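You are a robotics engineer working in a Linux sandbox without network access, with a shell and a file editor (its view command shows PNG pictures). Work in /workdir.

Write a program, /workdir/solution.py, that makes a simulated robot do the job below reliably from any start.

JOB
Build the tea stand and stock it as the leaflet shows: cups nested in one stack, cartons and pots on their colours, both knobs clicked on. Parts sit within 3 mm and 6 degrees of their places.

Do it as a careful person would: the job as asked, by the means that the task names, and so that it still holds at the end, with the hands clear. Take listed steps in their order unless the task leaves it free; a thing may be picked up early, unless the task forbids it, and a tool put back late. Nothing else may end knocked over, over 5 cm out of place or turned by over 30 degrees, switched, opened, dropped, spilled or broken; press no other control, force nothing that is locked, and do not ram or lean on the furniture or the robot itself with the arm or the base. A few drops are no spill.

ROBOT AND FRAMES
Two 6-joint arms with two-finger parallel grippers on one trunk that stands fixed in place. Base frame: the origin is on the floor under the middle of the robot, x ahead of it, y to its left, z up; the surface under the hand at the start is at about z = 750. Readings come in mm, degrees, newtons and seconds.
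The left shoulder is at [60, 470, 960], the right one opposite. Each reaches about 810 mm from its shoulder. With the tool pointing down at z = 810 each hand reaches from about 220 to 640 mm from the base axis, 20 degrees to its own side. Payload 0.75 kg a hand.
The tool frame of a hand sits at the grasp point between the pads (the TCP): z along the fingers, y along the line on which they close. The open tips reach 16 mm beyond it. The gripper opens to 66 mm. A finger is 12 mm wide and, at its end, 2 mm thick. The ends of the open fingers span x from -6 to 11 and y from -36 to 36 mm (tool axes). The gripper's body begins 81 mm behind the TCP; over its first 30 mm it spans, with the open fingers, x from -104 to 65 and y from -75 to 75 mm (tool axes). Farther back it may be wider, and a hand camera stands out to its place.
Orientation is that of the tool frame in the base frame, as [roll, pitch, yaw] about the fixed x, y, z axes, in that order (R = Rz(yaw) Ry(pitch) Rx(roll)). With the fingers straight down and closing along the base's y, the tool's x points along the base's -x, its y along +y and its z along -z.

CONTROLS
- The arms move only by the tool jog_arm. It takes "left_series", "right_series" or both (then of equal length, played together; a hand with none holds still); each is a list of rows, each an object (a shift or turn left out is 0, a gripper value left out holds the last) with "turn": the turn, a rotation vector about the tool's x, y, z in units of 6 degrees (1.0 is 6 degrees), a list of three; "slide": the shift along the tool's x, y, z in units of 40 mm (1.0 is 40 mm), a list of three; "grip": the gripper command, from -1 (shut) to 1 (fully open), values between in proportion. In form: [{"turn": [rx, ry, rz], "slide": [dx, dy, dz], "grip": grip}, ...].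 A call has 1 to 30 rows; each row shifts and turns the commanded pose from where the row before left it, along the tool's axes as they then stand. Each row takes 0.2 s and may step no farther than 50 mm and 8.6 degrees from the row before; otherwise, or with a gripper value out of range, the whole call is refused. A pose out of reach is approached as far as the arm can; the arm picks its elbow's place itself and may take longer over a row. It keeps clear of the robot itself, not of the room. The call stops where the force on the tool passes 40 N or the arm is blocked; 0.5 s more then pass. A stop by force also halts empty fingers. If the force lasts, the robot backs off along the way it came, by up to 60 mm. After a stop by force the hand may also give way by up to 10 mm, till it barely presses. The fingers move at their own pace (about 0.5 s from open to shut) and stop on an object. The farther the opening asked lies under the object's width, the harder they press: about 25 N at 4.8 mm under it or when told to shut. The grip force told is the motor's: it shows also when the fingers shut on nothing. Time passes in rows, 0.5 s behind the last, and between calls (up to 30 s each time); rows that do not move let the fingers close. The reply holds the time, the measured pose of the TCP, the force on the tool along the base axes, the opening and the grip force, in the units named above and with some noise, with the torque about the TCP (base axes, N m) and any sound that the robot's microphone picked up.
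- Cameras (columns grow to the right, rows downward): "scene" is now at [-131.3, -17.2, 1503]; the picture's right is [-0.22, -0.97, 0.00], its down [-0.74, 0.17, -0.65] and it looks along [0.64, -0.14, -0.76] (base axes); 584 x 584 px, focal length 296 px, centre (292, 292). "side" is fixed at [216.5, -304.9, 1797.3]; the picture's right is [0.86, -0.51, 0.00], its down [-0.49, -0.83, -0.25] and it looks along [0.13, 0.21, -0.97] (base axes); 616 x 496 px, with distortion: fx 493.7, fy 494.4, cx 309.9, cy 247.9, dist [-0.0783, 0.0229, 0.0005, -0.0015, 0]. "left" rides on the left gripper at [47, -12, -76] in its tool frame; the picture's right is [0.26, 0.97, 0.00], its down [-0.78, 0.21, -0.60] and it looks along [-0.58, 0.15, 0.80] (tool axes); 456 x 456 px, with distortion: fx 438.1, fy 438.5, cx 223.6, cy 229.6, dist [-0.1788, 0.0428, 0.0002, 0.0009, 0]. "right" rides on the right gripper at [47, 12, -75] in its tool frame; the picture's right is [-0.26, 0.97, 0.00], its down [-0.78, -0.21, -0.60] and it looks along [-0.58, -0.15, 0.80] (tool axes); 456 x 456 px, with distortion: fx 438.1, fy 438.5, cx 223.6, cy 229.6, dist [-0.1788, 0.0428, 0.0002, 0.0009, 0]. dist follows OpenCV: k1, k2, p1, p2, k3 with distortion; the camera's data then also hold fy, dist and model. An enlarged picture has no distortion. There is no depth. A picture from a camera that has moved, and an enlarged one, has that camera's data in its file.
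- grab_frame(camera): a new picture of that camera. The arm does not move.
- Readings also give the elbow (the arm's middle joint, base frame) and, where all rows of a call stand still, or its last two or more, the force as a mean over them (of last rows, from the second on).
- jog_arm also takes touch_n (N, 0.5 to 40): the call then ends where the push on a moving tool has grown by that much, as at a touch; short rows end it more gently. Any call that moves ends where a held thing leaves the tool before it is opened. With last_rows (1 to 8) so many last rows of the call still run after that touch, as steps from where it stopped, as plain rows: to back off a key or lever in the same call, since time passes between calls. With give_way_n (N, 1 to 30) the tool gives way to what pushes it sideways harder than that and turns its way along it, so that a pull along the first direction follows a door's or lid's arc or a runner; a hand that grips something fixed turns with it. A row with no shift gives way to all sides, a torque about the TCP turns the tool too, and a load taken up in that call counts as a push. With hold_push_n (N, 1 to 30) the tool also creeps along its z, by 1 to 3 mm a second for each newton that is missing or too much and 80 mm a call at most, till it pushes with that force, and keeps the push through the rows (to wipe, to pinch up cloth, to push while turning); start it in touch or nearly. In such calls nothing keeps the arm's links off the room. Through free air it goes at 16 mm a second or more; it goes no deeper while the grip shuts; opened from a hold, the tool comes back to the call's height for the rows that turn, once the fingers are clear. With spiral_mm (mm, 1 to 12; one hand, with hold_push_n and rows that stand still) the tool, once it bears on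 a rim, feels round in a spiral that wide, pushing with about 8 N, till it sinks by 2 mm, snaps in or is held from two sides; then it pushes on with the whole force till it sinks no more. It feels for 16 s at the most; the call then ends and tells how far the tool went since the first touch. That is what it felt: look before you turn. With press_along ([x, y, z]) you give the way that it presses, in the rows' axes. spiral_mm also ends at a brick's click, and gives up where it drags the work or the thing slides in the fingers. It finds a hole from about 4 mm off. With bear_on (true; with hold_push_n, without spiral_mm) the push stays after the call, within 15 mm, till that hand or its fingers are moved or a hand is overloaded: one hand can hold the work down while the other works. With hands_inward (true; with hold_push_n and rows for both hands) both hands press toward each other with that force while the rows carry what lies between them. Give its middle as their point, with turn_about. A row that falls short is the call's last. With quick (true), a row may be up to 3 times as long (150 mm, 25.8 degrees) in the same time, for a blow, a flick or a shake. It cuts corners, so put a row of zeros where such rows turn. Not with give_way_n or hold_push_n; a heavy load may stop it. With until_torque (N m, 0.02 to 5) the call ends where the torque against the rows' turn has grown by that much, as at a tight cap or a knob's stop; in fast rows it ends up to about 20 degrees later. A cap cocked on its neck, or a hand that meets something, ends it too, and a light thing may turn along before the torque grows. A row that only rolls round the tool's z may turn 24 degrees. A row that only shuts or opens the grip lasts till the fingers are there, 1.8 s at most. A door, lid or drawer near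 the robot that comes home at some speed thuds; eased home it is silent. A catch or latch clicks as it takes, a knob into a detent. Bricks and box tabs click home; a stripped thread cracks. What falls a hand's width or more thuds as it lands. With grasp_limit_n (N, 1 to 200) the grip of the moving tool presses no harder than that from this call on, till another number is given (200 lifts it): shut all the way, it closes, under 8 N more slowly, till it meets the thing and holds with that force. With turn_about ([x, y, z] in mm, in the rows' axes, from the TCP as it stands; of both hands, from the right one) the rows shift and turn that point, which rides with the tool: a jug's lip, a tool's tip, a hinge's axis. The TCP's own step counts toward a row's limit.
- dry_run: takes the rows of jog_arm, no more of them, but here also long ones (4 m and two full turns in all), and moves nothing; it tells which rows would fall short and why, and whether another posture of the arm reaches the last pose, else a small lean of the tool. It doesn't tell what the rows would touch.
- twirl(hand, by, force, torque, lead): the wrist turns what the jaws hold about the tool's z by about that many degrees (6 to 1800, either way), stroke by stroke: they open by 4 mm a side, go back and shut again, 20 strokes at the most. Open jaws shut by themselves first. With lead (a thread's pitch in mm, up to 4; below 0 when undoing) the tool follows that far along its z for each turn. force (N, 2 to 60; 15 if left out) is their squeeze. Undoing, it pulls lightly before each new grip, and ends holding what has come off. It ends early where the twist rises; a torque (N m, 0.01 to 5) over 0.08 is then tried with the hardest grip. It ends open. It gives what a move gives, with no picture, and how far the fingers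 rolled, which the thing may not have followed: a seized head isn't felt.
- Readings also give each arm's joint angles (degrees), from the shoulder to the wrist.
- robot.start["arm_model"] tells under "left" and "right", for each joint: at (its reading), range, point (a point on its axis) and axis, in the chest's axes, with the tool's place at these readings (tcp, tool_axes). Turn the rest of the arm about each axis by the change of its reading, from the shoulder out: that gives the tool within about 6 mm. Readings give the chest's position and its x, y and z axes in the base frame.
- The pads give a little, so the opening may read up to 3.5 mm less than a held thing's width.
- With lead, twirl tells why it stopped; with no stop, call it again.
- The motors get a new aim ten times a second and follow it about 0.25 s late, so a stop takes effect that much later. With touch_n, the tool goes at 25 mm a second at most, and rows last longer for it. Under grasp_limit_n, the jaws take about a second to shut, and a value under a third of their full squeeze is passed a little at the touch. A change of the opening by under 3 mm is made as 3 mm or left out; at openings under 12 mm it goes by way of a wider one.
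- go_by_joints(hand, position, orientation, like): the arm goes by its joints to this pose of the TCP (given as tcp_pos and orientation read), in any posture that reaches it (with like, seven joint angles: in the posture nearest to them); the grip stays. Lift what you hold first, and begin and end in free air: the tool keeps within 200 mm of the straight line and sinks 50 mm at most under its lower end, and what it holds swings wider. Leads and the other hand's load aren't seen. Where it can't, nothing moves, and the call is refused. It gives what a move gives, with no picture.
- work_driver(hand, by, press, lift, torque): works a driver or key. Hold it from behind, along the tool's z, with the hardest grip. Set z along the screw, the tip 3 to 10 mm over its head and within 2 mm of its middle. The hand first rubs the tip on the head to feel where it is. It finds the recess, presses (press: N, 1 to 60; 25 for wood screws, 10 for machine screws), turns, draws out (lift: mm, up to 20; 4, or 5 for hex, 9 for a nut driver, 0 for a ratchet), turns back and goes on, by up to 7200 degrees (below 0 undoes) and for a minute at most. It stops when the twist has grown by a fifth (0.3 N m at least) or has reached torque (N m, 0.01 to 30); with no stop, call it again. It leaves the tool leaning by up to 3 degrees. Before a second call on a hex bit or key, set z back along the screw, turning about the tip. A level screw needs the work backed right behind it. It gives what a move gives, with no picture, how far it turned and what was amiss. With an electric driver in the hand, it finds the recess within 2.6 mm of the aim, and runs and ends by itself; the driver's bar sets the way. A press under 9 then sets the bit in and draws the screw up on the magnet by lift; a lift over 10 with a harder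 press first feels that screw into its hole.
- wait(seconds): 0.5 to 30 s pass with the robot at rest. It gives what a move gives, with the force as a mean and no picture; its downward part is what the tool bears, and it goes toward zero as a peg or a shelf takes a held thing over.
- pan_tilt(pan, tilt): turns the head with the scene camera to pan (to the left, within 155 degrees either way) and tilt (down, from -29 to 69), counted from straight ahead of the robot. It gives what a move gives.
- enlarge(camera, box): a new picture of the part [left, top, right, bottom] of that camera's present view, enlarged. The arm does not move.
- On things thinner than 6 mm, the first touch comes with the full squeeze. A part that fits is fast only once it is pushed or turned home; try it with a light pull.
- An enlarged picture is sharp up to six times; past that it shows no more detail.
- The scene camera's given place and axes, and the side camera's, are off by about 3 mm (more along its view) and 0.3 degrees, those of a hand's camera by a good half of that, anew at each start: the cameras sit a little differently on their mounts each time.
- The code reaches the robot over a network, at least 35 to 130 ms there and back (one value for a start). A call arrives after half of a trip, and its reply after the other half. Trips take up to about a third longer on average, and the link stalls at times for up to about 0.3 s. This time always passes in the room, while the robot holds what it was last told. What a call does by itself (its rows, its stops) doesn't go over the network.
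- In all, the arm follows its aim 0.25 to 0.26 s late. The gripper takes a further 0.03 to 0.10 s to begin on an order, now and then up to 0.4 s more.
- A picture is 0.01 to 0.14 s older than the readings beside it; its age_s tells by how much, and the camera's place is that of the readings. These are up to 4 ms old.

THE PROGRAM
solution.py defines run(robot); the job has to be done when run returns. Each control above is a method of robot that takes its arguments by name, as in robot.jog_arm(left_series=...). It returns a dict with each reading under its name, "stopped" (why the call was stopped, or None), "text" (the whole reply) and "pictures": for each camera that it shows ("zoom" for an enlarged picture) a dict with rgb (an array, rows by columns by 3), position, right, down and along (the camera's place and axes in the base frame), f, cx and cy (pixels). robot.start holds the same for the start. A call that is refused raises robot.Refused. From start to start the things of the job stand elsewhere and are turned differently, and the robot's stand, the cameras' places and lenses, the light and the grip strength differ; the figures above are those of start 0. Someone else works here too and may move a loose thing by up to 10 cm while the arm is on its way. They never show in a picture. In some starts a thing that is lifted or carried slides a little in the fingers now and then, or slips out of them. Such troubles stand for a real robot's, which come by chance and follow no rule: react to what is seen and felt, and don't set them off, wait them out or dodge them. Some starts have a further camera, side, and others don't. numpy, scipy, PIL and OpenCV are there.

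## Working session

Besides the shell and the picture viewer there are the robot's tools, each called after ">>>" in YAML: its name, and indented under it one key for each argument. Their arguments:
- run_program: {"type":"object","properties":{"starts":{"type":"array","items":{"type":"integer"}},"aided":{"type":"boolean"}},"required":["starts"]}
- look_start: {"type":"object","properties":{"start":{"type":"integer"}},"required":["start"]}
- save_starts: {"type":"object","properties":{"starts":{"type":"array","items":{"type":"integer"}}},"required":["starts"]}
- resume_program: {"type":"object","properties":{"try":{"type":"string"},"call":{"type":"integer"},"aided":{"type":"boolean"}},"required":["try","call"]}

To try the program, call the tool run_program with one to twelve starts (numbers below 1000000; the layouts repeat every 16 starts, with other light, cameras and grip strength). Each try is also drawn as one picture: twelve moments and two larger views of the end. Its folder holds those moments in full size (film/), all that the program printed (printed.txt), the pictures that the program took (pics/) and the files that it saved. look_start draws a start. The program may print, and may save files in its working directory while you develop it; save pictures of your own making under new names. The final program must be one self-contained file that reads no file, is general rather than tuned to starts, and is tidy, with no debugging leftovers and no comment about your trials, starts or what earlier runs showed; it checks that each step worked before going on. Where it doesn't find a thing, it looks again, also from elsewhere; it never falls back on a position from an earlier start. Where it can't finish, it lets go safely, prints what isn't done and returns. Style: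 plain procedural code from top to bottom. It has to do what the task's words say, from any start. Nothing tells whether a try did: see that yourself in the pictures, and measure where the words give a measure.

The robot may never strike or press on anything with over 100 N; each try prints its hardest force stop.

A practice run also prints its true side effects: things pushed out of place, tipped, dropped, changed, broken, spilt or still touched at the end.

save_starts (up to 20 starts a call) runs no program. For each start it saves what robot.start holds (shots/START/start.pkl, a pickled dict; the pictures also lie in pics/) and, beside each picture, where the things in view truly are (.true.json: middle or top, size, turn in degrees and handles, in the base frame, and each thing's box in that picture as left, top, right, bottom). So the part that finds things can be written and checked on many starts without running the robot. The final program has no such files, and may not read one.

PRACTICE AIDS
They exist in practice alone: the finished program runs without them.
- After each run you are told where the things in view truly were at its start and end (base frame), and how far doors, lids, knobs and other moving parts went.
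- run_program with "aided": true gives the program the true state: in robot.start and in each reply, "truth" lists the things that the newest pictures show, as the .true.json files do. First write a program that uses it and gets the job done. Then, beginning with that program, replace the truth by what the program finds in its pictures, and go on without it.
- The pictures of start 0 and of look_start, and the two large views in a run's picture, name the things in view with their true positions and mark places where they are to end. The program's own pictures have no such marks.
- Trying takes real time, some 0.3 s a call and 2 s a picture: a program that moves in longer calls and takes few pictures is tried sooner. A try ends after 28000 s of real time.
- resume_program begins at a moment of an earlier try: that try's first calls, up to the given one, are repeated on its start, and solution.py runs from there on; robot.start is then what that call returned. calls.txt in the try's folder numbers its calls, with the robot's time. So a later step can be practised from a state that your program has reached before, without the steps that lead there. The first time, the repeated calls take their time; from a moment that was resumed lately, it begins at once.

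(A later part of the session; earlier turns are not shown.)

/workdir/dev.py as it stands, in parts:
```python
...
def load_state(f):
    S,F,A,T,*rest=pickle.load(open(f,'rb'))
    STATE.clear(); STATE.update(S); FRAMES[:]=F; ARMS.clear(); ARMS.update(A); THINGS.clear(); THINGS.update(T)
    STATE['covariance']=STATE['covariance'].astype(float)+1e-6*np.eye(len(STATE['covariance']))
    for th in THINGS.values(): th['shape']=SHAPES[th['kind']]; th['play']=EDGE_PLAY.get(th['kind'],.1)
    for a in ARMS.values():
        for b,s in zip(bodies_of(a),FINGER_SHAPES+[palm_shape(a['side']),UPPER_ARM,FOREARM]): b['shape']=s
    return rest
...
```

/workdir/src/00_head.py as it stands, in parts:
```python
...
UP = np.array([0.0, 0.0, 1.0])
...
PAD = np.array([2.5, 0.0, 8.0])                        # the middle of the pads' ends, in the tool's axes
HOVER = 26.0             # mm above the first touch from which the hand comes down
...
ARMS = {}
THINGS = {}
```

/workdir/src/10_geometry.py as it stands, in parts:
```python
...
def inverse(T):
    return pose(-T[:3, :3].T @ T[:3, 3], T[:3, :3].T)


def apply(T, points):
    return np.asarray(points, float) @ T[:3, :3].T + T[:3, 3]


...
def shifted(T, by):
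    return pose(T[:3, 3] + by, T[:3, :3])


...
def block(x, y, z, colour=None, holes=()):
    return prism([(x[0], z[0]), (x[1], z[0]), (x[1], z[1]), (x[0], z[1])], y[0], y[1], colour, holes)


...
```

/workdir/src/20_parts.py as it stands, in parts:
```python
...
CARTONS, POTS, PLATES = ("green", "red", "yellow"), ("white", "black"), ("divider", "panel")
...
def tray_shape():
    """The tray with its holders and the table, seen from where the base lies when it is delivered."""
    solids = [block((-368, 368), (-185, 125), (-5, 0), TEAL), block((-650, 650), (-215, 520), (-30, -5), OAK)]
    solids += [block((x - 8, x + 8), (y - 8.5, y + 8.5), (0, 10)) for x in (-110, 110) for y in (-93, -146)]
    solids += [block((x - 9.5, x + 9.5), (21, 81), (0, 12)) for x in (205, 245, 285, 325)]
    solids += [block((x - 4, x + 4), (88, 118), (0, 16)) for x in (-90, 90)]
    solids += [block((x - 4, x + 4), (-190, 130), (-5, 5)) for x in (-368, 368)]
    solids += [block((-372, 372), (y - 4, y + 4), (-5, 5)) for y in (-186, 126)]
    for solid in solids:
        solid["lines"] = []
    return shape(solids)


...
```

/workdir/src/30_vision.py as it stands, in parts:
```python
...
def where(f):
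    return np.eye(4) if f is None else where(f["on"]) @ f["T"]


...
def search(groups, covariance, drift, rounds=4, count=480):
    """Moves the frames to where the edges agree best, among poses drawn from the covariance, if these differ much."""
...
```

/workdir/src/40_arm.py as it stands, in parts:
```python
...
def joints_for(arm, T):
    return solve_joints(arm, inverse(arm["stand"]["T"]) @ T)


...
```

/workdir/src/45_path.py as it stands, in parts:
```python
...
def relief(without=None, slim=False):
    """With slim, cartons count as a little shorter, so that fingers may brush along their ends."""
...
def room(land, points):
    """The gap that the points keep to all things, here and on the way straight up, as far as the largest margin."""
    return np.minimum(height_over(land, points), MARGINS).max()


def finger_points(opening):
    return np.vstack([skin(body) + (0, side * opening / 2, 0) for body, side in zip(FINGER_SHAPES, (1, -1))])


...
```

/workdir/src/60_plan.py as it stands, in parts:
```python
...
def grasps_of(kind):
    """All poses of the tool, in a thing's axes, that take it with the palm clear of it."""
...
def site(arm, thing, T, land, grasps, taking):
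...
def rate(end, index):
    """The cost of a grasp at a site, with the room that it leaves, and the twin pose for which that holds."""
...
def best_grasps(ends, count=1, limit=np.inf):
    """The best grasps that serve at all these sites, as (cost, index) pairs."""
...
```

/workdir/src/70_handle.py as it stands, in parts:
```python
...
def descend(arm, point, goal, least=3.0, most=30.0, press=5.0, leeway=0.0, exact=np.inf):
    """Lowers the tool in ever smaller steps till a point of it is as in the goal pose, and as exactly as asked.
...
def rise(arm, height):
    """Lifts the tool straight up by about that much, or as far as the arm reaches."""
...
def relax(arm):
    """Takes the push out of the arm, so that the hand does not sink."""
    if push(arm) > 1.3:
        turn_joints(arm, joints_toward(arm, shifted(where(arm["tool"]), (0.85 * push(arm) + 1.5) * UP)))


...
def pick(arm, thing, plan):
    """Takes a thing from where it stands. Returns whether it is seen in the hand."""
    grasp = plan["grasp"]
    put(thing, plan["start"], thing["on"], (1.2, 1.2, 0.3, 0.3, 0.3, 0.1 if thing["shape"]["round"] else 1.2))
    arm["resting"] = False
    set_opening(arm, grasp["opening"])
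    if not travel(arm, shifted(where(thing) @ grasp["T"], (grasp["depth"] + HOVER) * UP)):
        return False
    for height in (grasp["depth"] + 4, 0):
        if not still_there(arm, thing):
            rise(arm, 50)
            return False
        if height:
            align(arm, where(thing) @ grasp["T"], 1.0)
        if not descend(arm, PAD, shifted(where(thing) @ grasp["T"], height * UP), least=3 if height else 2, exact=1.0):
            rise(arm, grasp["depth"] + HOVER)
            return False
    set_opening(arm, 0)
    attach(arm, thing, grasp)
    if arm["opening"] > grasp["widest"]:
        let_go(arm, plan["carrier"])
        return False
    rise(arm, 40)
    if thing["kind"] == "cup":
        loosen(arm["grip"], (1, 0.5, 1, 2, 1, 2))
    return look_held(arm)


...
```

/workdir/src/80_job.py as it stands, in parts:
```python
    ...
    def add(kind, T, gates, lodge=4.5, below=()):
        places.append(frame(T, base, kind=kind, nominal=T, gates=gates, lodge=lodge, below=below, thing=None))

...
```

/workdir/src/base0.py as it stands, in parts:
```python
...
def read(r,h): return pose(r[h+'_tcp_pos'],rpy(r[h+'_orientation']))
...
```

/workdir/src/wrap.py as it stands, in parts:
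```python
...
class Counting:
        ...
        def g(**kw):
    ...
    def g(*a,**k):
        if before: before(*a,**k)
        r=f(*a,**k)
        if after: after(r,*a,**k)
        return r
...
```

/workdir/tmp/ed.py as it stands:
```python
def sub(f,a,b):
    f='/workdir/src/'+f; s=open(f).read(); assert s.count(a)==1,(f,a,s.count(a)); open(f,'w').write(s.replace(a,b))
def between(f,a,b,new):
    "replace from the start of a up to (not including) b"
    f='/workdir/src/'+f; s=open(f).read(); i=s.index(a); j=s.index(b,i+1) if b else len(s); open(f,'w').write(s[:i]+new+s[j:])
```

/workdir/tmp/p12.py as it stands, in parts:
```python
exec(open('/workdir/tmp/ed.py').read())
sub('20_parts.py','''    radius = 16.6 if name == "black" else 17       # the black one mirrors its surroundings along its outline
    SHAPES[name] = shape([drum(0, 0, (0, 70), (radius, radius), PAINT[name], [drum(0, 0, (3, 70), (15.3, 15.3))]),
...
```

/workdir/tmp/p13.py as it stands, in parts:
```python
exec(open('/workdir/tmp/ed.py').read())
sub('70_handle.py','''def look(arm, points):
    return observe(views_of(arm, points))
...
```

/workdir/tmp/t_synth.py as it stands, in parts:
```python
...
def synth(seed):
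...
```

```bash
cd /workdir; export OMP_NUM_THREADS=1 OPENBLAS_NUM_THREADS=1; cp -r src src_old10; python - <<'PY'
exec(open('/workdir/tmp/ed.py').read())
sub('20_parts.py','''    solids += [block((x - 4, x + 4), (-190, 130), (-5, 5)) for x in (-368, 368)]
    solids += [block((-372, 372), (y - 4, y + 4), (-5, 5)) for y in (-186, 126)]
''','''    solids += [block((x - 4, x + 4), (-191, 130), (-5, 8)) for x in (-368, 368)]
    solids += [block((-372, 372), (y - 4, y + 4), (-5, 8)) for y in (-187, 126)]
''')
sub('70_handle.py','''        if not descend(arm, PAD, shifted(where(thing) @ grasp["T"], height * UP), least=3 if height else 2, exact=1.0):
            rise(arm, grasp["depth"] + HOVER)
            return False
''','''        goal = shifted(where(thing) @ grasp["T"], height * UP)
        if not descend(arm, PAD, goal, least=3 if height else 2, exact=1.0):
            if height or norm(apply(goal, PAD) - apply(where(arm["tool"]), PAD)) > 3:
                rise(arm, grasp["depth"] + HOVER)
                return False
            relax(arm)
''')
PY
cat tmp/t_synth.py; cat tmp/t_plan.py
```

```text
exec(open('/workdir/tmp/t_plan.py').read().split("if __name__")[0])
import re
RUNS=sorted(glob.glob('runs/049_*'))
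def synth(seed):
    rng=np.random.default_rng(seed); run=RUNS[seed%len(RUNS)]
    L=open(run+'/log.txt').read(); k=int(re.search(r'SEARCH.*?\] look (\d+)',L,re.S).group(1))
    load_state(run+'/s%03d.pkl'%k)
    x,y=rng.uniform(460,570),rng.uniform(-150,70); flip=rng.random()<.25
    THINGS['tray']['T']=flat(x,y,755,-90+rng.uniform(-1.5,1.5))
    THINGS['base']['T']=flat(rng.uniform(-20,20),rng.uniform(-5,5),0,180) if flip else np.eye(4)
    for t in THINGS.values(): t['done']=False
    return '%d %s (%d,%d)%s'%(seed,run[14:],x,y,' flip' if flip else '')
def plan_all(verbose=False):
    out=[]; places=list_places(); bad=[]
    rail=THINGS['rail']; p=relay(rail,*sites_for(rail,where(places[-3]))); out.append('park:'+(play(p) if p else 'NONE'))
    if not p: bad.append(out[-1])
    for place in places:
        txt=place['kind'][:4]+':'; worst=0
        for _ in range(4):
            p=choose(place)
            if p is None: txt+='NONE'; worst=99; break
            txt+=play(p); worst=max(worst,p['cost']-(0 if p['place'] is place else 2))
            if p['place'] is place: break
        else: txt+='LOOP'; worst=99
        th=p['thing'] if p else next(t for t in known_things() if t['kind']==place['kind'] and not t['done'])
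        if worst==99: th['T']=inverse(where(th['on']))@where(place)
        th['done']=True; out.append(txt)
        if worst>7: bad.append(txt)
    return out if verbose else bad
if __name__=='__main__':
    for seed in range(int(sys.argv[1]),int(sys.argv[2])):
        print(synth(seed),' '.join(plan_all()),flush=True)
exec(open('/workdir/dev.py').read())
import json
def world(k):
    start=pickle.load(open('shots/%d/start.pkl'%k,'rb'))
    STATE.clear(); STATE['covariance']=np.zeros((0,0)); STATE['snaps']=0; FRAMES.clear(); ARMS.clear(); THINGS.clear()
    for h in ('left','right'): set_up_arm(start,h)
    note_reply(start); set_up_things(); STATE['floor']=TABLE_Z
    d=json.load(open(glob.glob('shots/%d/pics/*scene.true.json'%k)[0]))['things']
    rail=[x for x in d if 'rail' in x['name']][0]
    tray=flat(*rail['centre'][:2],755,rail['yaw'])@pose((0,-103,0)); THINGS['tray'].update(T=tray,known=True)
    def st(n,T): THINGS[n].update(T=inverse(tray)@T,known=True)
    for n,_,h in PARTS:
        if h is not None: st(n,tray@h)
    b=[x for x in d if 'base' in x['name']][0]; st('base',flat(*b['centre'][:2],755,b['yaw']))
    for i,x in enumerate([x for x in d if 'cup' in x['name']]): st('cup %d'%(i+1),flat(*(np.array(x['centre'])-[0,0,31])))
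    for n,x in zip(CARTONS,[x for x in d if 'carton' in x['name']]): st(n+' carton',flat(*(np.array(x['centre'])-[0,0,39]),x['yaw']+90))
    for n,p in (('white pot',(277,-138.5)),('black pot',(215.8,-148.8)),('knob 1',(-195.8,71)),('knob 2',(-236,110))):
        T=tray@flat(*p,0)
        if height_over(relief(),apply(T,skin(THINGS[n]['shape'])))[0]>-1: st(n,T)
def desc(p):
    G=p['grasp']['T']; z=G[:3,2]
    return '%s%.1f@%s/%d'%(p['arm']['name'][0],p['cost'],','.join('%d'%round(v) for v in apply(G,PAD)[[0,2]]),np.degrees(np.arccos(-z[2])).round())
def play(p):
    th=p['thing']; th['T']=inverse(where(th['on']))@p['end']
    return ('R'+desc(p)+str(th['T'][:2,3].round().astype(int)) if p['place']['on'] is THINGS['tray'] else desc(p))
if __name__=='__main__':
  for k in map(int,sys.argv[1:]):
    world(k); t0=time.process_time(); out=[]; places=list_places()
    rail=THINGS['rail']; p=relay(rail,*sites_for(rail,where(places[-3]))); out.append('park:'+(play(p) if p else 'NONE'))
    for place in places:
        txt=place['kind'][:4]+':'
        if not any(t['kind']==place['kind'] and not t['done'] for t in known_things()): continue
        for _ in range(3):
            p=choose(place)
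            if p is None: txt+='NONE'; break
            txt+=play(p)
            if p['place'] is place: p['thing']['done']=True; break
        out.append(txt)
    print(k,round(time.process_time()-t0),' '.join(out),flush=True)
```

```bash
cd /workdir; export OMP_NUM_THREADS=1 OPENBLAS_NUM_THREADS=1; (timeout 280 python tmp/t_plan.py 10 0 1 2 3 4 5 6 7 8 > tmp/o1.txt 2>&1 &) ; timeout 280 python tmp/t_synth.py 0 14 > tmp/o2.txt 2>&1; sleep 5; cat tmp/o1.txt tmp/o2.txt; ls runs | tail -30; cat src/e24.py
```

```text
10 17 park:Rr7.5@40,7/26[450 -40] wall:r0.8@-22,42/38 wall:r0.1@0,42/8 divi:r1.8@-16,50/30 divi:r4.7@-32,57/30 gree:r3.3@0,69/30 red:Rr3.2@0,63/15[ 540 -160]r1.1@0,69/30 yell:r1.6@0,69/23 whit:r0.6@0,56/8 blac:r0.4@0,56/7 cup:l0.6@0,58/31 cup:l1.2@0,58/31 cup:l1.3@0,58/31 cup:l1.3@0,58/31 cup:l1.3@0,58/31 pane:r2.6@34,78/68 pane:r0.0@0,118/8 rail:r1.6@0,10/30 knob:Rl4.6@0,13/38[ -45 -120]r1.0@0,13/0 knob:l2.9@0,13/38
0 22 park:Rr4.5@0,10/22[495 -40] wall:r0.0@0,42/0 wall:r0.2@0,42/0 divi:r1.8@16,57/22 divi:r5.3@-45,57/15 gree:r1.6@0,69/30 red:r0.9@0,69/8 yell:r1.1@0,69/8 whit:r0.6@0,56/0 blac:r0.4@0,56/15 cup:l0.4@0,58/23 cup:r0.5@0,58/7 cup:r1.0@0,58/23 cup:l1.2@0,58/31 cup:l1.3@0,58/31 pane:r1.7@-34,78/23 pane:r0.0@0,118/0 rail:r0.8@0,10/0 knob:Rl4.4@0,13/30[ -45 -120]r0.9@0,13/0 knob:l2.7@0,13/38
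1 15 park:Rr18.0@-110,7/31[450 120] wall:r7.1@-68,42/45 wall:r0.5@0,42/30 divi:Rr4.2@-45,50/23[-110 -146]r1.4@0,50/52 divi:r4.0@-32,57/30 gree:Rr5.3@0,63/15[  45 -120]r3.1@0,69/60 red:r2.3@0,69/52 yell:r4.8@0,73/45 whit:r0.8@0,56/22 blac:r0.5@0,56/23 cup:l0.4@0,58/23 cup:l1.2@0,58/31 cup:l1.2@0,58/31 cup:l1.3@0,58/31 cup:l1.3@0,58/31 pane:Rr3.2@-12,116/30[-110 -146]l0.8@34,78/30 pane:r0.1@-12,116/15 rail:r3.9@55,10/38 knob:Rl4.6@0,13/38[ -45 -120]r1.1@0,13/15
2 16 park:Rr4.8@0,10/30[450 -40] wall:r0.1@0,42/8 wall:r0.2@0,42/0 divi:r2.2@-16,57/23 divi:r3.9@-45,57/23 gree:r1.0@0,69/8 red:r0.9@0,69/0 yell:r1.0@0,69/0 whit:r0.4@0,56/8 blac:r0.3@0,56/0 cup:r0.5@0,58/23 cup:r1.2@0,58/23 cup:l1.2@0,58/31 cup:l1.3@0,58/31 cup:l1.5@0,58/31 pane:r1.6@-34,78/23 pane:r0.0@0,118/0 rail:r0.8@0,10/0 knob:Rl4.5@0,13/38[-180 -120]r1.0@0,13/15
3 15 park:Rl7.8@40,8/32[-450  -40] wall:l0.5@-22,42/23 wall:l0.2@0,42/8 divi:Rr3.2@-45,50/15[-110 -146]l0.1@0,50/15 divi:r3.4@-45,57/23 gree:r1.8@0,69/38 red:r1.8@0,69/30 yell:r2.9@0,69/30 whit:r0.6@0,56/15 blac:r0.4@0,56/15 cup:l0.0@0,58/7 cup:l0.4@0,58/7 cup:l0.4@0,58/7 cup:l0.4@0,58/7 cup:l0.4@0,58/7 pane:Rr2.9@-12,116/30[-110 -146]l0.6@-12,116/0 pane:r0.0@0,118/8 rail:l1.5@0,10/30 knob:l2.2@0,13/52
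4 17 park:Rl12.6@70,7/37[-450  120] wall:l2.8@-95,42/30 wall:l0.3@-22,42/23 divi:Rr3.6@-32,57/30[-110 -146]l0.3@0,50/30 divi:r4.0@-32,57/30 gree:Rr5.5@-14,63/8[  45 -120]l3.1@0,73/38 red:Rr4.3@0,63/0[540  80]r2.3@0,69/52 yell:Rr5.7@0,63/0[ 495 -160]r3.7@0,73/45 whit:r0.8@0,56/30 blac:r0.5@0,56/23 cup:l0.0@0,58/10 cup:l0.5@0,58/7 cup:l0.5@0,58/7 cup:l0.6@0,58/10 cup:l0.6@0,58/10 pane:Rr3.2@-12,116/30[ 110 -146]l0.8@-34,78/38 pane:r0.1@0,118/23 rail:l2.7@40,10/38 knob:Rl4.4@0,13/23[  45 -120]r1.0@0,13/15 knob:l1.4@0,13/23
5 12 park:Rr6.3@20,8/19[495 -40] wall:r0.2@0,42/15 wall:r0.2@0,42/0 divi:r2.0@16,57/22 divi:r3.6@-45,57/23 gree:r1.9@0,69/22 red:r1.0@0,69/15 yell:r1.4@0,69/8 whit:r0.6@0,56/0 blac:r0.4@0,56/7 cup:r0.8@0,58/31 cup:r1.4@0,58/31 cup:l1.6@0,58/38 cup:l1.6@0,58/38 cup:l1.7@0,58/38 pane:r3.8@-34,78/30 pane:r0.0@0,118/0 rail:r1.3@0,11/15 knob:Rl4.8@0,13/38[ -45 -120]r1.0@0,13/0
6 15 park:Rr6.8@-20,7/31[495  40] wall:r0.4@-22,42/23 wall:l0.7@-22,42/23 divi:r1.9@-16,57/30 divi:r4.6@-32,57/30 gree:r1.2@0,69/30 red:r1.1@0,69/22 yell:r1.3@0,69/15 whit:r0.6@0,56/0 blac:r0.3@0,56/15 cup:l0.0@0,58/7 cup:l0.5@0,58/7 cup:l0.5@0,58/7 cup:l0.5@0,58/7 cup:l0.6@0,58/10 pane:Rr3.2@-12,116/30[-110 -146]l0.7@-12,116/23 pane:r0.0@0,118/0 rail:r1.4@0,10/22 knob:Rl4.2@0,13/15[ -45 -120]r1.0@0,13/0 knob:l1.8@0,15/15
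7 14 park:Rr7.0@-20,7/31[495   0] wall:r0.4@-22,42/23 wall:r0.2@0,42/8 divi:r1.9@-16,50/30 divi:r3.4@-45,57/23 gree:r1.6@0,69/30 red:r1.1@0,69/22 yell:r1.6@0,69/15 whit:r0.4@0,56/8 blac:r0.3@0,56/0 cup:l0.0@0,58/7 cup:l0.5@0,58/7 cup:l0.5@0,58/7 cup:l0.5@0,58/7 cup:l0.6@0,58/10 pane:Rr3.0@-12,116/30[-110 -146]l0.6@0,118/15 pane:r0.0@0,118/0 rail:r1.5@0,10/30 knob:Rl4.2@0,13/15[ -45 -120]r1.0@0,13/15
8 13 park:Rl6.5@40,10/38[-495  -40] wall:l0.2@-22,42/15 wall:l0.2@0,42/0 divi:Rr2.8@-45,50/23[-110 -146]l0.0@0,50/0 divi:r3.4@-45,57/23 gree:Rr3.3@0,63/8[   0 -120]l1.0@0,69/8 red:r1.2@0,69/38 yell:r2.1@0,73/30 whit:r0.6@0,56/23 blac:r0.4@0,56/15 cup:l0.0@0,58/7 cup:l0.4@0,58/7 cup:l0.4@0,58/7 cup:l0.4@0,58/7 cup:l0.4@0,58/7 pane:Rr3.1@-12,116/30[-110 -146]l0.6@0,118/0 pane:r0.1@0,118/15 rail:l1.4@0,10/22 knob:l1.7@0,13/45
0 64 (530,-90) flip 
1 65 (516,59) flip 
2 66 (488,-84) 
3 67 (469,-97) 
4 68 (563,-37) 
5 69 (548,27) 
6 70 (519,-74) 
7 71 (528,47) 
8 72 (495,67) 
9 75 (555,-86) 
10 76 (565,-104) knob:NONE
11 78 (474,-40) 
12 64 (487,58) flip 
13 65 (555,38) 
048_start6
048_start7
048_start8
048_start9
049_start64
049_start65
049_start66
049_start67
049_start68
049_start69
049_start70
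049_start71
049_start72
049_start75
049_start76
049_start78
050_start73
050_start74
050_start77
050_start79
050_start80
050_start81
050_start82
050_start84
050_start85
050_start86
050_start88
050_start92
051_start58
051_start74
_run=run; _fill=fill; _descend=descend
def tips(arm):
    P=apply(inverse(where(THINGS['tray']))@where(arm['tool']),finger_points(arm['opening'])); h=len(P)//2
    return [p[p[:,2].argmin()].round(1) for p in (P[:h],P[h:])]
def descend(arm,point,goal,**k):
    r=_descend(arm,point,goal,**k)
    if DEV.get('watch'):
        L('  DESC',r,'err',(apply(where(arm['tool']),point)-apply(goal,point)).round(1),'tips',tips(arm))
        if not r and DEV['watch']==1:
            P=around(where(arm['tool']),(-40,40),(-40,40),(-30,30))
            observe([take('scene',P),take('right',P),take('left')]); L('  after look tips',tips(arm))
    return r
def run(robot):
    robot=Counting(robot); set_up(robot); survey(); places=list_places()
    move_rail_aside(places[-3])
    for place in places:
        if place['kind']=='cup': L('FILL',fill(place))
    arm=ARMS['left']; tray=THINGS['tray']; DEV['watch']=1
    knob=max((t for t in THINGS.values() if t['kind']=='knob'),key=lambda t:t['T'][1,3]); L('knob',knob['T'][:3,3])
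    rest(ARMS['right'])
    land=relief(knob); grasps=grasps_of('knob'); end=site(arm,knob,where(knob),land,grasps,True)
    for along,z in (((0.38,-0.5,-0.78),15),((0.44,-0.58,-0.69),18)):
        best=min(((norm(end['poses'][i,t][:3,2]-along)+abs(apply(g['T'],PAD)[2]-z),i,t) for i,g in enumerate(grasps) for t in range(20) if np.isfinite(end['bounds'][i,t]) and g['T'][2,0]>0))
        _,i,t=best; plan=dict(grasp=grasps[i],start=end['places'][t],carrier=tray); L('TRY',best,end['poses'][i,t][:3,2])
        if pick(arm,knob,plan):
            set_back(arm,hand_pose(arm,plan['start'])); let_go(arm,tray); observe(views_of(arm,surroundings(knob,where(knob))))
    checkpoint('a'); DEV['watch']=2
    set_opening(arm,0)
    for x,y in [(-230,y) for y in (-165,-178,-181,-184,-187,-190,-193,-200)]+[(x,-100) for x in (-360,-364,-368,-372,-376)]:
        side=(x==-230); T=where(tray)@tool_pose((x,y,30),-UP,(1,0,0) if side else (0,1,0))
        if np.isinf(strain(arm,joints_for(arm,T))): T=T@flat(0,0,0,180)
        travel(arm,shifted(T,15*UP)); observe(views_of(arm,around(T,(-40,40),(-40,40),(-30,30)))); align(arm,T,1.0)
        L('PROBE',x,y); _descend(arm,PAD,shifted(T,-10*UP),exact=.6); descend(arm,PAD,shifted(T,-45*UP),least=2,most=2.5,press=2.5); rise(arm,25)
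```

```bash
cd /workdir; export OMP_NUM_THREADS=1 OPENBLAS_NUM_THREADS=1; cat > tmp/t_k2.py <<'PY'
exec(open('/workdir/tmp/t_synth.py').read().split("if __name__=='__main__':\n    for seed")[0])
def knobs():
    for n in ('knob 1','knob 2'):
        t=THINGS[n]; land,g=relief(t),grasps_of('knob')
        out=[]
        for arm in ARMS.values():
            e=site(arm,t,where(t),land,g,True); b=best_grasps([e],3)
            out.append((arm['name'],round(float(norm((where(t)[:3,3]-arm['stand']['T'][:3,3])[:2]))),[(round(float(c),1),float(apply(g[i]['T'],PAD)[2].round()),int(np.degrees(np.arccos(-g[i]['T'][2,2])))) for c,i in b]))
        print('  ',n,t['T'][:2,3].round(),out)
print(synth(10)); knobs()
for run in sorted(glob.glob('runs/049_*'))+sorted(glob.glob('runs/048_*'))+['runs/051_start74']:
    L=open(run+'/log.txt').read(); m=re.search(r'SEARCH.*?\] look (\d+)',L,re.S)
    if not m: continue
    load_state(run+'/s%03d.pkl'%int(m.group(1))); print(run,int(run.split('start')[1])%16); knobs()
PY
python tmp/t_k2.py
```

```text
10 76 (565,-104)
   knob 1 [-222.   37.] [('left', 650, [(3.6, 15.0, 22), (4.3, 13.0, 22), (5.1, 18.0, 22)]), ('right', 800, [])]
   knob 2 [-271.  142.] [('left', 721, []), ('right', 908, [])]
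runs/049_start64 0
   knob 1 [-196.   71.] [('left', 637, [(1.0, 13.0, 22), (1.3, 15.0, 22), (1.6, 13.0, 29)]), ('right', 714, [])]
   knob 2 [-236.  110.] [('left', 644, [(2.5, 15.0, 29), (2.9, 15.0, 22), (2.9, 13.0, 29)]), ('right', 770, [])]
runs/049_start65 1
   knob 1 [-206.   44.] [('left', 626, [(1.2, 13.0, 15), (1.4, 13.0, 14), (1.5, 15.0, 15)]), ('right', 838, [])]
   knob 2 [-190.  104.] [('left', 686, [(3.2, 13.0, 37), (3.8, 15.0, 37), (4.9, 15.0, 29)]), ('right', 868, [])]
runs/049_start66 2
   knob 1 [-252.  162.] [('left', 694, [(2.7, 15.0, 37), (2.9, 13.0, 37), (4.4, 18.0, 37)]), ('right', 827, [])]
   knob 2 [-261.   27.] [('left', 576, [(0.5, 13.0, 7), (0.6, 13.0, 7), (0.7, 13.0, 14)]), ('right', 744, [])]
runs/049_start67 3
   knob 1 [-222.   37.] [('left', 504, [(0.4, 13.0, 0), (0.4, 13.0, 7), (0.5, 13.0, 7)]), ('right', 833, [])]
   knob 2 [-258.  104.] [('left', 550, [(1.5, 13.0, 7), (1.7, 15.0, 7), (1.9, 13.0, 0)]), ('right', 901, [])]
runs/049_start68 4
   knob 1 [-268.   37.] [('left', 540, [(0.4, 13.0, 0), (0.5, 13.0, 7), (0.5, 13.0, 7)]), ('right', 905, [])]
   knob 2 [-266.  164.] [('left', 661, [(4.0, 15.0, 29), (4.4, 13.0, 22), (4.7, 15.0, 30)]), ('right', 981, [])]
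runs/049_start69 5
   knob 1 [-256.   85.] [('left', 648, [(4.3, 13.0, 29), (4.9, 15.0, 29), (6.4, 18.0, 22)]), ('right', 799, [])]
   knob 2 [-256.  154.] [('left', 709, []), ('right', 846, [])]
runs/049_start70 6
   knob 1 [-258.   35.] [('left', 525, [(0.4, 13.0, 0), (0.5, 13.0, 7), (0.5, 13.0, 7)]), ('right', 818, [])]
   knob 2 [-266.  202.] [('left', 673, [(1.9, 13.0, 29), (2.0, 13.0, 37), (2.2, 15.0, 29)]), ('right', 926, [])]
runs/049_start71 7
   knob 1 [-245.   99.] [('left', 584, [(1.4, 15.0, 15), (1.4, 13.0, 15), (1.5, 13.0, 29)]), ('right', 855, [])]
   knob 2 [-186.   20.] [('left', 548, [(0.9, 13.0, 7), (1.5, 15.0, 7), (1.5, 15.0, 7)]), ('right', 760, [])]
runs/049_start72 8
   knob 1 [-186.   46.] [('left', 512, [(0.4, 13.0, 0), (0.4, 13.0, 7), (0.4, 13.0, 7)]), ('right', 829, [])]
   knob 2 [-263.  229.] [('left', 655, [(1.4, 13.0, 29), (1.7, 13.0, 22), (1.8, 15.0, 29)]), ('right', 1000, [])]
runs/049_start75 11
   knob 1 [-231.   22.] [('left', 479, [(0.4, 13.0, 0), (0.4, 13.0, 7), (0.5, 13.0, 14)]), ('right', 882, [])]
   knob 2 [-199.  115.] [('left', 578, [(2.5, 15.0, 22), (3.1, 15.0, 14), (3.2, 15.0, 0)]), ('right', 907, [])]
runs/049_start76 12
   knob 1 [-222.   37.] [('left', 587, [(0.6, 13.0, 7), (0.7, 13.0, 14), (0.7, 13.0, 7)]), ('right', 831, [])]
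   knob 2 [-271.  142.] [('left', 662, []), ('right', 936, [])]
runs/049_start78 14
   knob 1 [-184.   63.] [('left', 609, [(0.8, 13.0, 15), (0.9, 13.0, 14), (0.9, 13.0, 22)]), ('right', 738, [])]
   knob 2 [-255.   71.] [('left', 576, [(0.7, 13.0, 7), (0.8, 13.0, 0), (0.9, 13.0, 14)]), ('right', 799, [])]
runs/048_start1 1
   knob 1 [-206.   44.] [('left', 626, [(1.2, 13.0, 15), (1.3, 13.0, 14), (1.6, 15.0, 15)]), ('right', 838, [])]
   knob 2 [-190.  104.] [('left', 687, [(3.2, 13.0, 37), (3.8, 15.0, 37), (4.9, 15.0, 29)]), ('right', 869, [])]
runs/048_start12 12
   knob 1 [-222.   37.] [('left', 587, [(0.5, 13.0, 7), (0.6, 13.0, 14), (0.7, 13.0, 7)]), ('right', 831, [])]
   knob 2 [-271.  142.] [('left', 662, []), ('right', 936, [])]
runs/048_start14 14
   knob 1 [-184.   63.] [('left', 609, [(0.8, 13.0, 15), (0.9, 13.0, 14), (0.9, 13.0, 22)]), ('right', 738, [])]
   knob 2 [-255.   70.] [('left', 575, [(0.7, 13.0, 7), (0.8, 13.0, 0), (0.9, 13.0, 14)]), ('right', 799, [])]
runs/048_start2 2
   knob 1 [-252.  162.] [('left', 692, [(2.7, 13.0, 37), (2.7, 15.0, 37), (4.4, 18.0, 37)]), ('right', 826, [])]
   knob 2 [-261.   27.] [('left', 575, [(0.5, 13.0, 7), (0.6, 13.0, 7), (0.7, 13.0, 14)]), ('right', 744, [])]
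runs/048_start6 6
   knob 1 [-258.   36.] [('left', 525, [(0.4, 13.0, 0), (0.5, 13.0, 7), (0.5, 13.0, 7)]), ('right', 819, [])]
   knob 2 [-266.  202.] [('left', 673, [(1.8, 13.0, 29), (2.0, 13.0, 37), (2.2, 15.0, 29)]), ('right', 926, [])]
runs/048_start7 7
   knob 1 [-186.   20.] [('left', 548, [(0.9, 13.0, 7), (1.5, 15.0, 7), (1.5, 15.0, 7)]), ('right', 760, [])]
   knob 2 [-245.   99.] [('left', 584, [(1.3, 13.0, 15), (1.3, 15.0, 15), (1.4, 13.0, 29)]), ('right', 855, [])]
runs/048_start8 8
   knob 1 [-186.   46.] [('left', 512, [(0.4, 13.0, 0), (0.4, 13.0, 7), (0.5, 13.0, 7)]), ('right', 829, [])]
   knob 2 [-263.  229.] [('left', 656, [(1.5, 13.0, 29), (1.8, 13.0, 30), (1.8, 13.0, 37)]), ('right', 999, [])]
runs/048_start9 9
   knob 1 [-197.   80.] [('left', 544, [(0.4, 13.0, 0), (0.4, 13.0, 7), (0.5, 13.0, 7)]), ('right', 863, [])]
   knob 2 [-255.  112.] [('left', 553, [(2.3, 15.0, 7), (2.8, 13.0, 7), (3.5, 18.0, 0)]), ('right', 929, [])]
runs/051_start74 10
   knob 1 [-222.   37.] [('left', 608, [(1.4, 13.0, 15), (1.9, 15.0, 15), (2.4, 15.0, 14)]), ('right', 785, [])]
   knob 2 [-183.  108.] [('left', 689, [(7.2, 18.0, 37), (7.7, 18.0, 29)]), ('right', 805, [])]
```

```bash
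cd /workdir; export OMP_NUM_THREADS=1 OPENBLAS_NUM_THREADS=1; cat > tmp/t_k3.py <<'PY'
exec(open('/workdir/tmp/t_synth.py').read().split("if __name__=='__main__':\n    for seed")[0])
def knobs():
    for n in ('knob 1','knob 2'):
        t=THINGS[n]; land,g=relief(t),grasps_of('knob')
        arm=ARMS['left']
        e=site(arm,t,where(t),land,g,True); b=best_grasps([e],3)
        if t['T'][1,3]>90: print('  ',n,t['T'][:2,3].round(),round(float(norm((where(t)[:3,3]-arm['stand']['T'][:3,3])[:2]))),[(round(float(c),1),float(apply(g[i]['T'],PAD)[2].round()),int(np.degrees(np.arccos(-g[i]['T'][2,2])))) for c,i in b])
seen=set()
for run in sorted(glob.glob('runs/049_*'))+sorted(glob.glob('runs/048_*'))+['runs/051_start74']+sorted(glob.glob('runs/04[3-7]_*'))[::-1]:
    k=int(run.split('start')[1])%16
    if k in seen or not os.path.exists(run+'/log.txt'): continue
    L=open(run+'/log.txt').read(); m=re.search(r'SEARCH.*?\] look (\d+)',L,re.S)
    if not m: continue
    try: load_state(run+'/s%03d.pkl'%int(m.group(1)))
    except Exception as e: continue
    seen.add(k); print(run,k)
    for t in THINGS.values():
        if t['kind'] in ('cup',)+CARTONS+POTS+('rail',): t['known']=False
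    knobs()
PY
python tmp/t_k3.py
```

```text
runs/049_start64 0
   knob 2 [-236.  110.] 644 [(1.3, 13.0, 45), (1.6, 15.0, 37), (1.6, 15.0, 45)]
runs/049_start65 1
   knob 2 [-190.  104.] 686 [(1.9, 13.0, 37), (1.9, 15.0, 37), (2.1, 13.0, 37)]
runs/049_start66 2
   knob 1 [-252.  162.] 694 [(1.7, 13.0, 37), (2.0, 15.0, 37), (2.5, 13.0, 45)]
runs/049_start67 3
   knob 2 [-258.  104.] 550 [(0.4, 13.0, 0), (0.4, 13.0, 7), (0.5, 13.0, 15)]
runs/049_start68 4
   knob 2 [-266.  164.] 661 [(1.1, 13.0, 29), (1.1, 13.0, 37), (1.2, 13.0, 30)]
runs/049_start69 5
   knob 2 [-256.  154.] 709 [(3.6, 15.0, 45), (4.9, 18.0, 45), (5.9, 18.0, 37)]
runs/049_start70 6
   knob 2 [-266.  202.] 673 [(1.2, 13.0, 37), (1.4, 13.0, 29), (1.5, 15.0, 37)]
runs/049_start71 7
   knob 1 [-245.   99.] 584 [(0.5, 13.0, 7), (0.5, 13.0, 15), (0.6, 13.0, 22)]
runs/049_start72 8
   knob 2 [-263.  229.] 655 [(0.9, 13.0, 29), (1.0, 13.0, 37), (1.0, 13.0, 30)]
runs/049_start75 11
   knob 2 [-199.  115.] 578 [(2.5, 13.0, 30), (2.5, 15.0, 22), (2.7, 15.0, 29)]
runs/049_start76 12
   knob 2 [-271.  142.] 662 [(2.5, 13.0, 29), (2.5, 13.0, 37), (2.8, 15.0, 30)]
runs/049_start78 14
runs/048_start9 9
   knob 2 [-255.  112.] 553 [(1.6, 15.0, 0), (1.8, 13.0, 7), (1.9, 13.0, 7)]
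runs/051_start74 10
   knob 2 [-183.  108.] 689 [(2.8, 13.0, 37), (2.9, 13.0, 37), (3.4, 15.0, 37)]
```

```bash
cd /workdir; export OMP_NUM_THREADS=1 OPENBLAS_NUM_THREADS=1; cat > tmp/t_k4.py <<'PY'
exec(open('/workdir/tmp/t_synth.py').read().split("if __name__=='__main__':\n    for seed")[0])
def knobs():
    for n in ('knob 1','knob 2'):
        t=THINGS[n]; land,g=relief(t),grasps_of('knob')
        arm=ARMS['left']
        if t['T'][1,3]<90: continue
        e=site(arm,t,where(t),land,g,True); b=best_grasps([e],6)
        print('  ',n,t['T'][:2,3].round(1))
        for c,i in b:
            T=rate(e,i)[1]@g[i]['T']; F=np.vstack([finger_points(o) for o in np.linspace(20,38,3)])
            P=apply(inverse(where(THINGS['tray']))@T,finger_points(38)); h=len(P)//2
            print('     cost %.1f z %d room %.1f'%(c,apply(g[i]['T'],PAD)[2].round(),room(land,apply(T,F))),'along',T[:3,2].round(2),'tips',[p[p[:,2].argmin()].round(1) for p in (P[:h],P[h:])],'q',joints_for(arm,T).round())
for run in ['runs/051_start74','runs/049_start69','runs/049_start75','runs/049_start76']:
    L=open(run+'/log.txt').read(); m=re.search(r'SEARCH.*?\] look (\d+)',L,re.S)
    load_state(run+'/s%03d.pkl'%int(m.group(1))); print(run)
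    for t in THINGS.values():
        if t['kind'] in ('cup',)+CARTONS+POTS+('rail',): t['known']=False
    knobs()
PY
python tmp/t_k4.py; grep -n "TRY\|DESC\|after look\|knob" runs/051_start74/log.txt | head -30
```

```text
runs/051_start74
   knob 2 [-183.1  107.9]
     cost 2.8 z 13 room 1.5 along [ 0.58 -0.19 -0.79] tips [array([-201.1,  113.8,    3.8]), array([-162.6,  101.3,    3.8])] q [-36.  73.  39.  20.  33. -32.]
     cost 2.9 z 13 room 1.5 along [ 0.58 -0.19 -0.79] tips [array([-162.3,  102.3,    4.6]), array([-200.8,  114.9,    4.7])] q [-37.  73.  41.  21.  32. 147.]
     cost 3.4 z 15 room 1.5 along [ 0.58 -0.19 -0.79] tips [array([-201.1,  113.8,    5.8]), array([-162.6,  101.3,    5.8])] q [-36.  73.  39.  20.  33. -32.]
     cost 3.5 z 15 room 1.5 along [ 0.58 -0.19 -0.79] tips [array([-162.3,  102.3,    6.6]), array([-200.8,  114.8,    6.7])] q [-37.  72.  41.  21.  32. 147.]
     cost 3.9 z 18 room 4.3 along [ 0.58 -0.19 -0.79] tips [array([-201.1,  113.8,    8.8]), array([-162.6,  101.3,    8.8])] q [-36.  73.  40.  20.  33. -32.]
     cost 4.1 z 18 room 4.1 along [ 0.58 -0.19 -0.79] tips [array([-162.3,  102.3,    9.6]), array([-200.8,  114.8,    9.7])] q [-37.  72.  42.  21.  32. 147.]
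runs/049_start69
   knob 2 [-255.5  154.1]
     cost 3.6 z 15 room 3.0 along [ 0.67 -0.24 -0.71] tips [array([-273.2,  161.1,    0.9]), array([-234.7,  148.6,    0.9])] q [-33.  75.  41.  25.  23. -33.]
     cost 4.9 z 18 room 4.5 along [ 0.67 -0.24 -0.71] tips [array([-273.2,  161.1,    3.9]), array([-234.7,  148.6,    3.9])] q [-33.  74.  41.  25.  23. -33.]
     cost 5.9 z 18 room 4.5 along [ 0.57 -0.2  -0.79] tips [array([-234.7,  148.5,    4.6]), array([-273.2,  161. ,    4.6])] q [-32.  77.  31.  14.  35. 159.]
     cost 6.5 z 18 room 4.5 along [ 0.67 -0.24 -0.71] tips [array([-234.4,  149.5,    4.9]), array([-272.9,  162. ,    4.9])] q [-33.  74.  42.  26.  22. 146.]
     cost 6.7 z 18 room 1.4 along [ 0.45 -0.65 -0.61] tips [array([-264.8,  170.8,    4.1]), array([-241. ,  138.1,    4.1])] q [-23.  76.  40. -60.  29.  78.]
runs/049_start75
   knob 2 [-199.3  114.9]
     cost 2.5 z 13 room 1.4 along [ 0.5   0.   -0.87] tips [array([-180.3,  114.9,    4.5]), array([-220.8,  114.9,    4.5])] q [-25.  54.  75.  29.  26. 131.]
     cost 2.5 z 15 room 1.5 along [ 0.38  0.   -0.92] tips [array([-220.8,  112.5,    6. ]), array([-180.3,  112.5,    6. ])] q [-24.  57.  67.  15.  37. -34.]
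     cost 2.7 z 15 room 1.5 along [ 0.5   0.   -0.87] tips [array([-220.8,  113.7,    5.8]), array([-180.3,  113.7,    5.8])] q [-25.  54.  74.  28.  27. -48.]
     cost 2.7 z 15 room 1.5 along [ 0.38  0.   -0.92] tips [array([-180.3,  113.8,    6.6]), array([-220.8,  113.8,    6.5])] q [-24.  56.  68.  15.  36. 145.]
     cost 2.9 z 15 room 1.5 along [ 0.5   0.   -0.87] tips [array([-180.3,  114.9,    6.5]), array([-220.8,  114.9,    6.5])] q [-25.  54.  75.  29.  26. 131.]
     cost 3.1 z 15 room 1.3 along [ 0.26  0.   -0.97] tips [array([-180.3,  112.7,    6.8]), array([-220.8,  112.7,    6.8])] q [-23.  59.  60.   8.  47. 152.]
runs/049_start76
   knob 2 [-270.7  142.3]
     cost 2.5 z 13 room 1.5 along [ 0.5   0.   -0.87] tips [array([-289.7,  141.1,   -1.2]), array([-249.2,  141.1,   -1.2])] q [-25.  72.  40.  18.  42. -36.]
     cost 2.5 z 13 room 1.5 along [ 0.61  0.   -0.79] tips [array([-289.7,  142.3,   -1.2]), array([-249.2,  142.3,   -1.3])] q [-26.  68.  50.  31.  31. -48.]
     cost 2.8 z 15 room 1.8 along [ 0.5   0.   -0.87] tips [array([-249.2,  142.3,    1.5]), array([-289.7,  142.3,    1.5])] q [-25.  71.  43.  19.  41. 144.]
     cost 3.0 z 15 room 1.5 along [ 0.61  0.   -0.79] tips [array([-289.7,  142.3,    0.8]), array([-249.2,  142.3,    0.7])] q [-26.  68.  50.  31.  31. -48.]
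     cost 3.1 z 15 room 1.5 along [ 0.5   0.   -0.87] tips [array([-289.7,  141.1,    0.8]), array([-249.2,  141.1,    0.8])] q [-25.  71.  40.  18.  42. -35.]
     cost 3.7 z 18 room 4.5 along [ 0.5   0.   -0.87] tips [array([-249.2,  142.3,    4.5]), array([-289.7,  142.3,    4.5])] q [-25.  70.  43.  19.  41. 144.]
293:[328 t369 c89] look 46 s0.85 r0.80 l0.59 corr 0.0 slip [ 0.   0.   0.1  0.  -0.1 -0.1] 0.59[27, 44, 70] at  POOR [('knob 1', (0.13), 54)]
377:[411 t457 c114] knob [-183.16  107.95    0.12]
378:[411 t457 c114] TRY (np.float64(0.02257880616142993), 33, 12) [ 0.36 -0.49 -0.79]
389:[424 t474 c117]   DESC True err [-0.3  0.5 -3.3] tips [array([-170.1,   90.7,   20.6]), array([-194. ,  123.7,   21.2])]
397:[433 t482 c119]   DESC False err [-0.   0.4  1. ] tips [array([-170.1,   91.5,    7.8]), array([-193.6,  123.6,    7.9])]
399:[436 t482 c120]   after look tips [array([-170.3,   91.1,    7.9]), array([-193.8,  123.2,    8. ])]
402:[438 t486 c120] PICK knob 2 False 38.2
403:[438 t486 c120] TRY (np.float64(0.0269420435435993), 53, 12) [ 0.42 -0.57 -0.7 ]
413:[450 t497 c122]   DESC True err [-0.5  0.3 -1.7] tips [array([-170.4,   93.2,   22.5]), array([-194.5,  126. ,   22.5])]
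421:[459 t504 c124]   DESC True err [-0.8 -0.  -1.5] tips [array([-170.2,   92.8,    8.6]), array([-194. ,  125.6,    8.5])]
426:[465 t508 c126] PICK knob 2 True 19.1
445:[482 t525 c127]   DESC False err [0.2 0.  0.8] tips [array([-176.6,  101. ,    7.3]), array([-189.2,  118.5,    7. ])]
447:[485 t525 c128]   after look tips [array([-176.3,  101.2,    7.1]), array([-189. ,  118.7,    6.8])]
467:[508 t550 c132]   DESC False err [-0.9  1.6 30.5] tips [array([-223.6, -165.9,    0.2]), array([-223.6, -163.4,    0.2])]
485:[526 t566 c134]   DESC False err [-1.2  0.  30.5] tips [array([-231.6, -179.2,    0.2]), array([-231.6, -176.7,    0.2])]
501:[542 t580 c135]   DESC False err [ 0.2  0.2 30.5] tips [array([-231.9, -183.2,    0.2]), array([-231.9, -180.7,    0.3])]
516:[557 t594 c137]   DESC False err [ 0.4  0.1 31.2] tips [array([-231.8, -186.1,    0.9]), array([-231.8, -183.6,    0.9])]
530:[571 t606 c138]   DESC False err [-0.  -0.3 38.1] tips [array([-231.4, -189.4,    7.9]), array([-231.4, -186.9,    7.9])]
542:[583 t616 c139]   DESC False err [-0.2 -0.2 38.3] tips [array([-231.5, -190.3,    8. ]), array([-231.5, -187.8,    8. ])]
556:[597 t628 c141]   DESC False err [-0.3  0.4 34.1] tips [array([-222.3, -195.8,    3.8]), array([-222.3, -193.3,    3.8])]
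572:[613 t642 c142]   DESC False err [-1.1  1.  25.4] tips [array([-222.9, -203.6,   -4.9]), array([-222.9, -201.1,   -4.9])]
588:[630 t664 c144]   DESC False err [ 0.5  0.1 30.6] tips [array([-360.1, -101.2,    0.4]), array([-362.6, -101.2,    0.4])]
604:[646 t677 c145]   DESC False err [-0.1 -0.8 34.3] tips [array([-363.2, -101.7,    4. ]), array([-365.7, -101.7,    4. ])]
618:[660 t690 c146]   DESC False err [ 0.8  0.2 38.3] tips [array([-368.2, -100.8,    8. ]), array([-370.7, -100.8,    8. ])]
633:[675 t702 c147]   DESC False err [ 1.2  1.  31.5] tips [array([-373. , -100.4,    1.2]), array([-375.5, -100.5,    1.2])]
650:[692 t716 c148]   DESC False err [ 1.4 -0.1 25.6] tips [array([-375.9, -100.2,   -4.7]), array([-378.4, -100.2,   -4.7])]
```

```bash
cd /workdir; ./final.sh; diff tmp/final_050.py solution.py; cp solution.py tmp/final_052.py
```

```text
unused top: ['run'] dups []
search unused {'drift'}
2087 lines; longest [132, 132, 132, 132, 132] 11
307,308c307,308
<     solids += [block((x - 4, x + 4), (-190, 130), (-5, 5)) for x in (-368, 368)]
<     solids += [block((-372, 372), (y - 4, y + 4), (-5, 5)) for y in (-186, 126)]
---
>     solids += [block((x - 4, x + 4), (-191, 130), (-5, 8)) for x in (-368, 368)]
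>     solids += [block((-372, 372), (y - 4, y + 4), (-5, 8)) for y in (-187, 126)]
1682,1684c1682,1687
<         if not descend(arm, PAD, shifted(where(thing) @ grasp["T"], height * UP), least=3 if height else 2, exact=1.0):
<             rise(arm, grasp["depth"] + HOVER)
<             return False
---
>         goal = shifted(where(thing) @ grasp["T"], height * UP)
>         if not descend(arm, PAD, goal, least=3 if height else 2, exact=1.0):
>             if height or norm(apply(goal, PAD) - apply(where(arm["tool"]), PAD)) > 3:
>                 rise(arm, grasp["depth"] + HOVER)
>                 return False
>             relax(arm)
```

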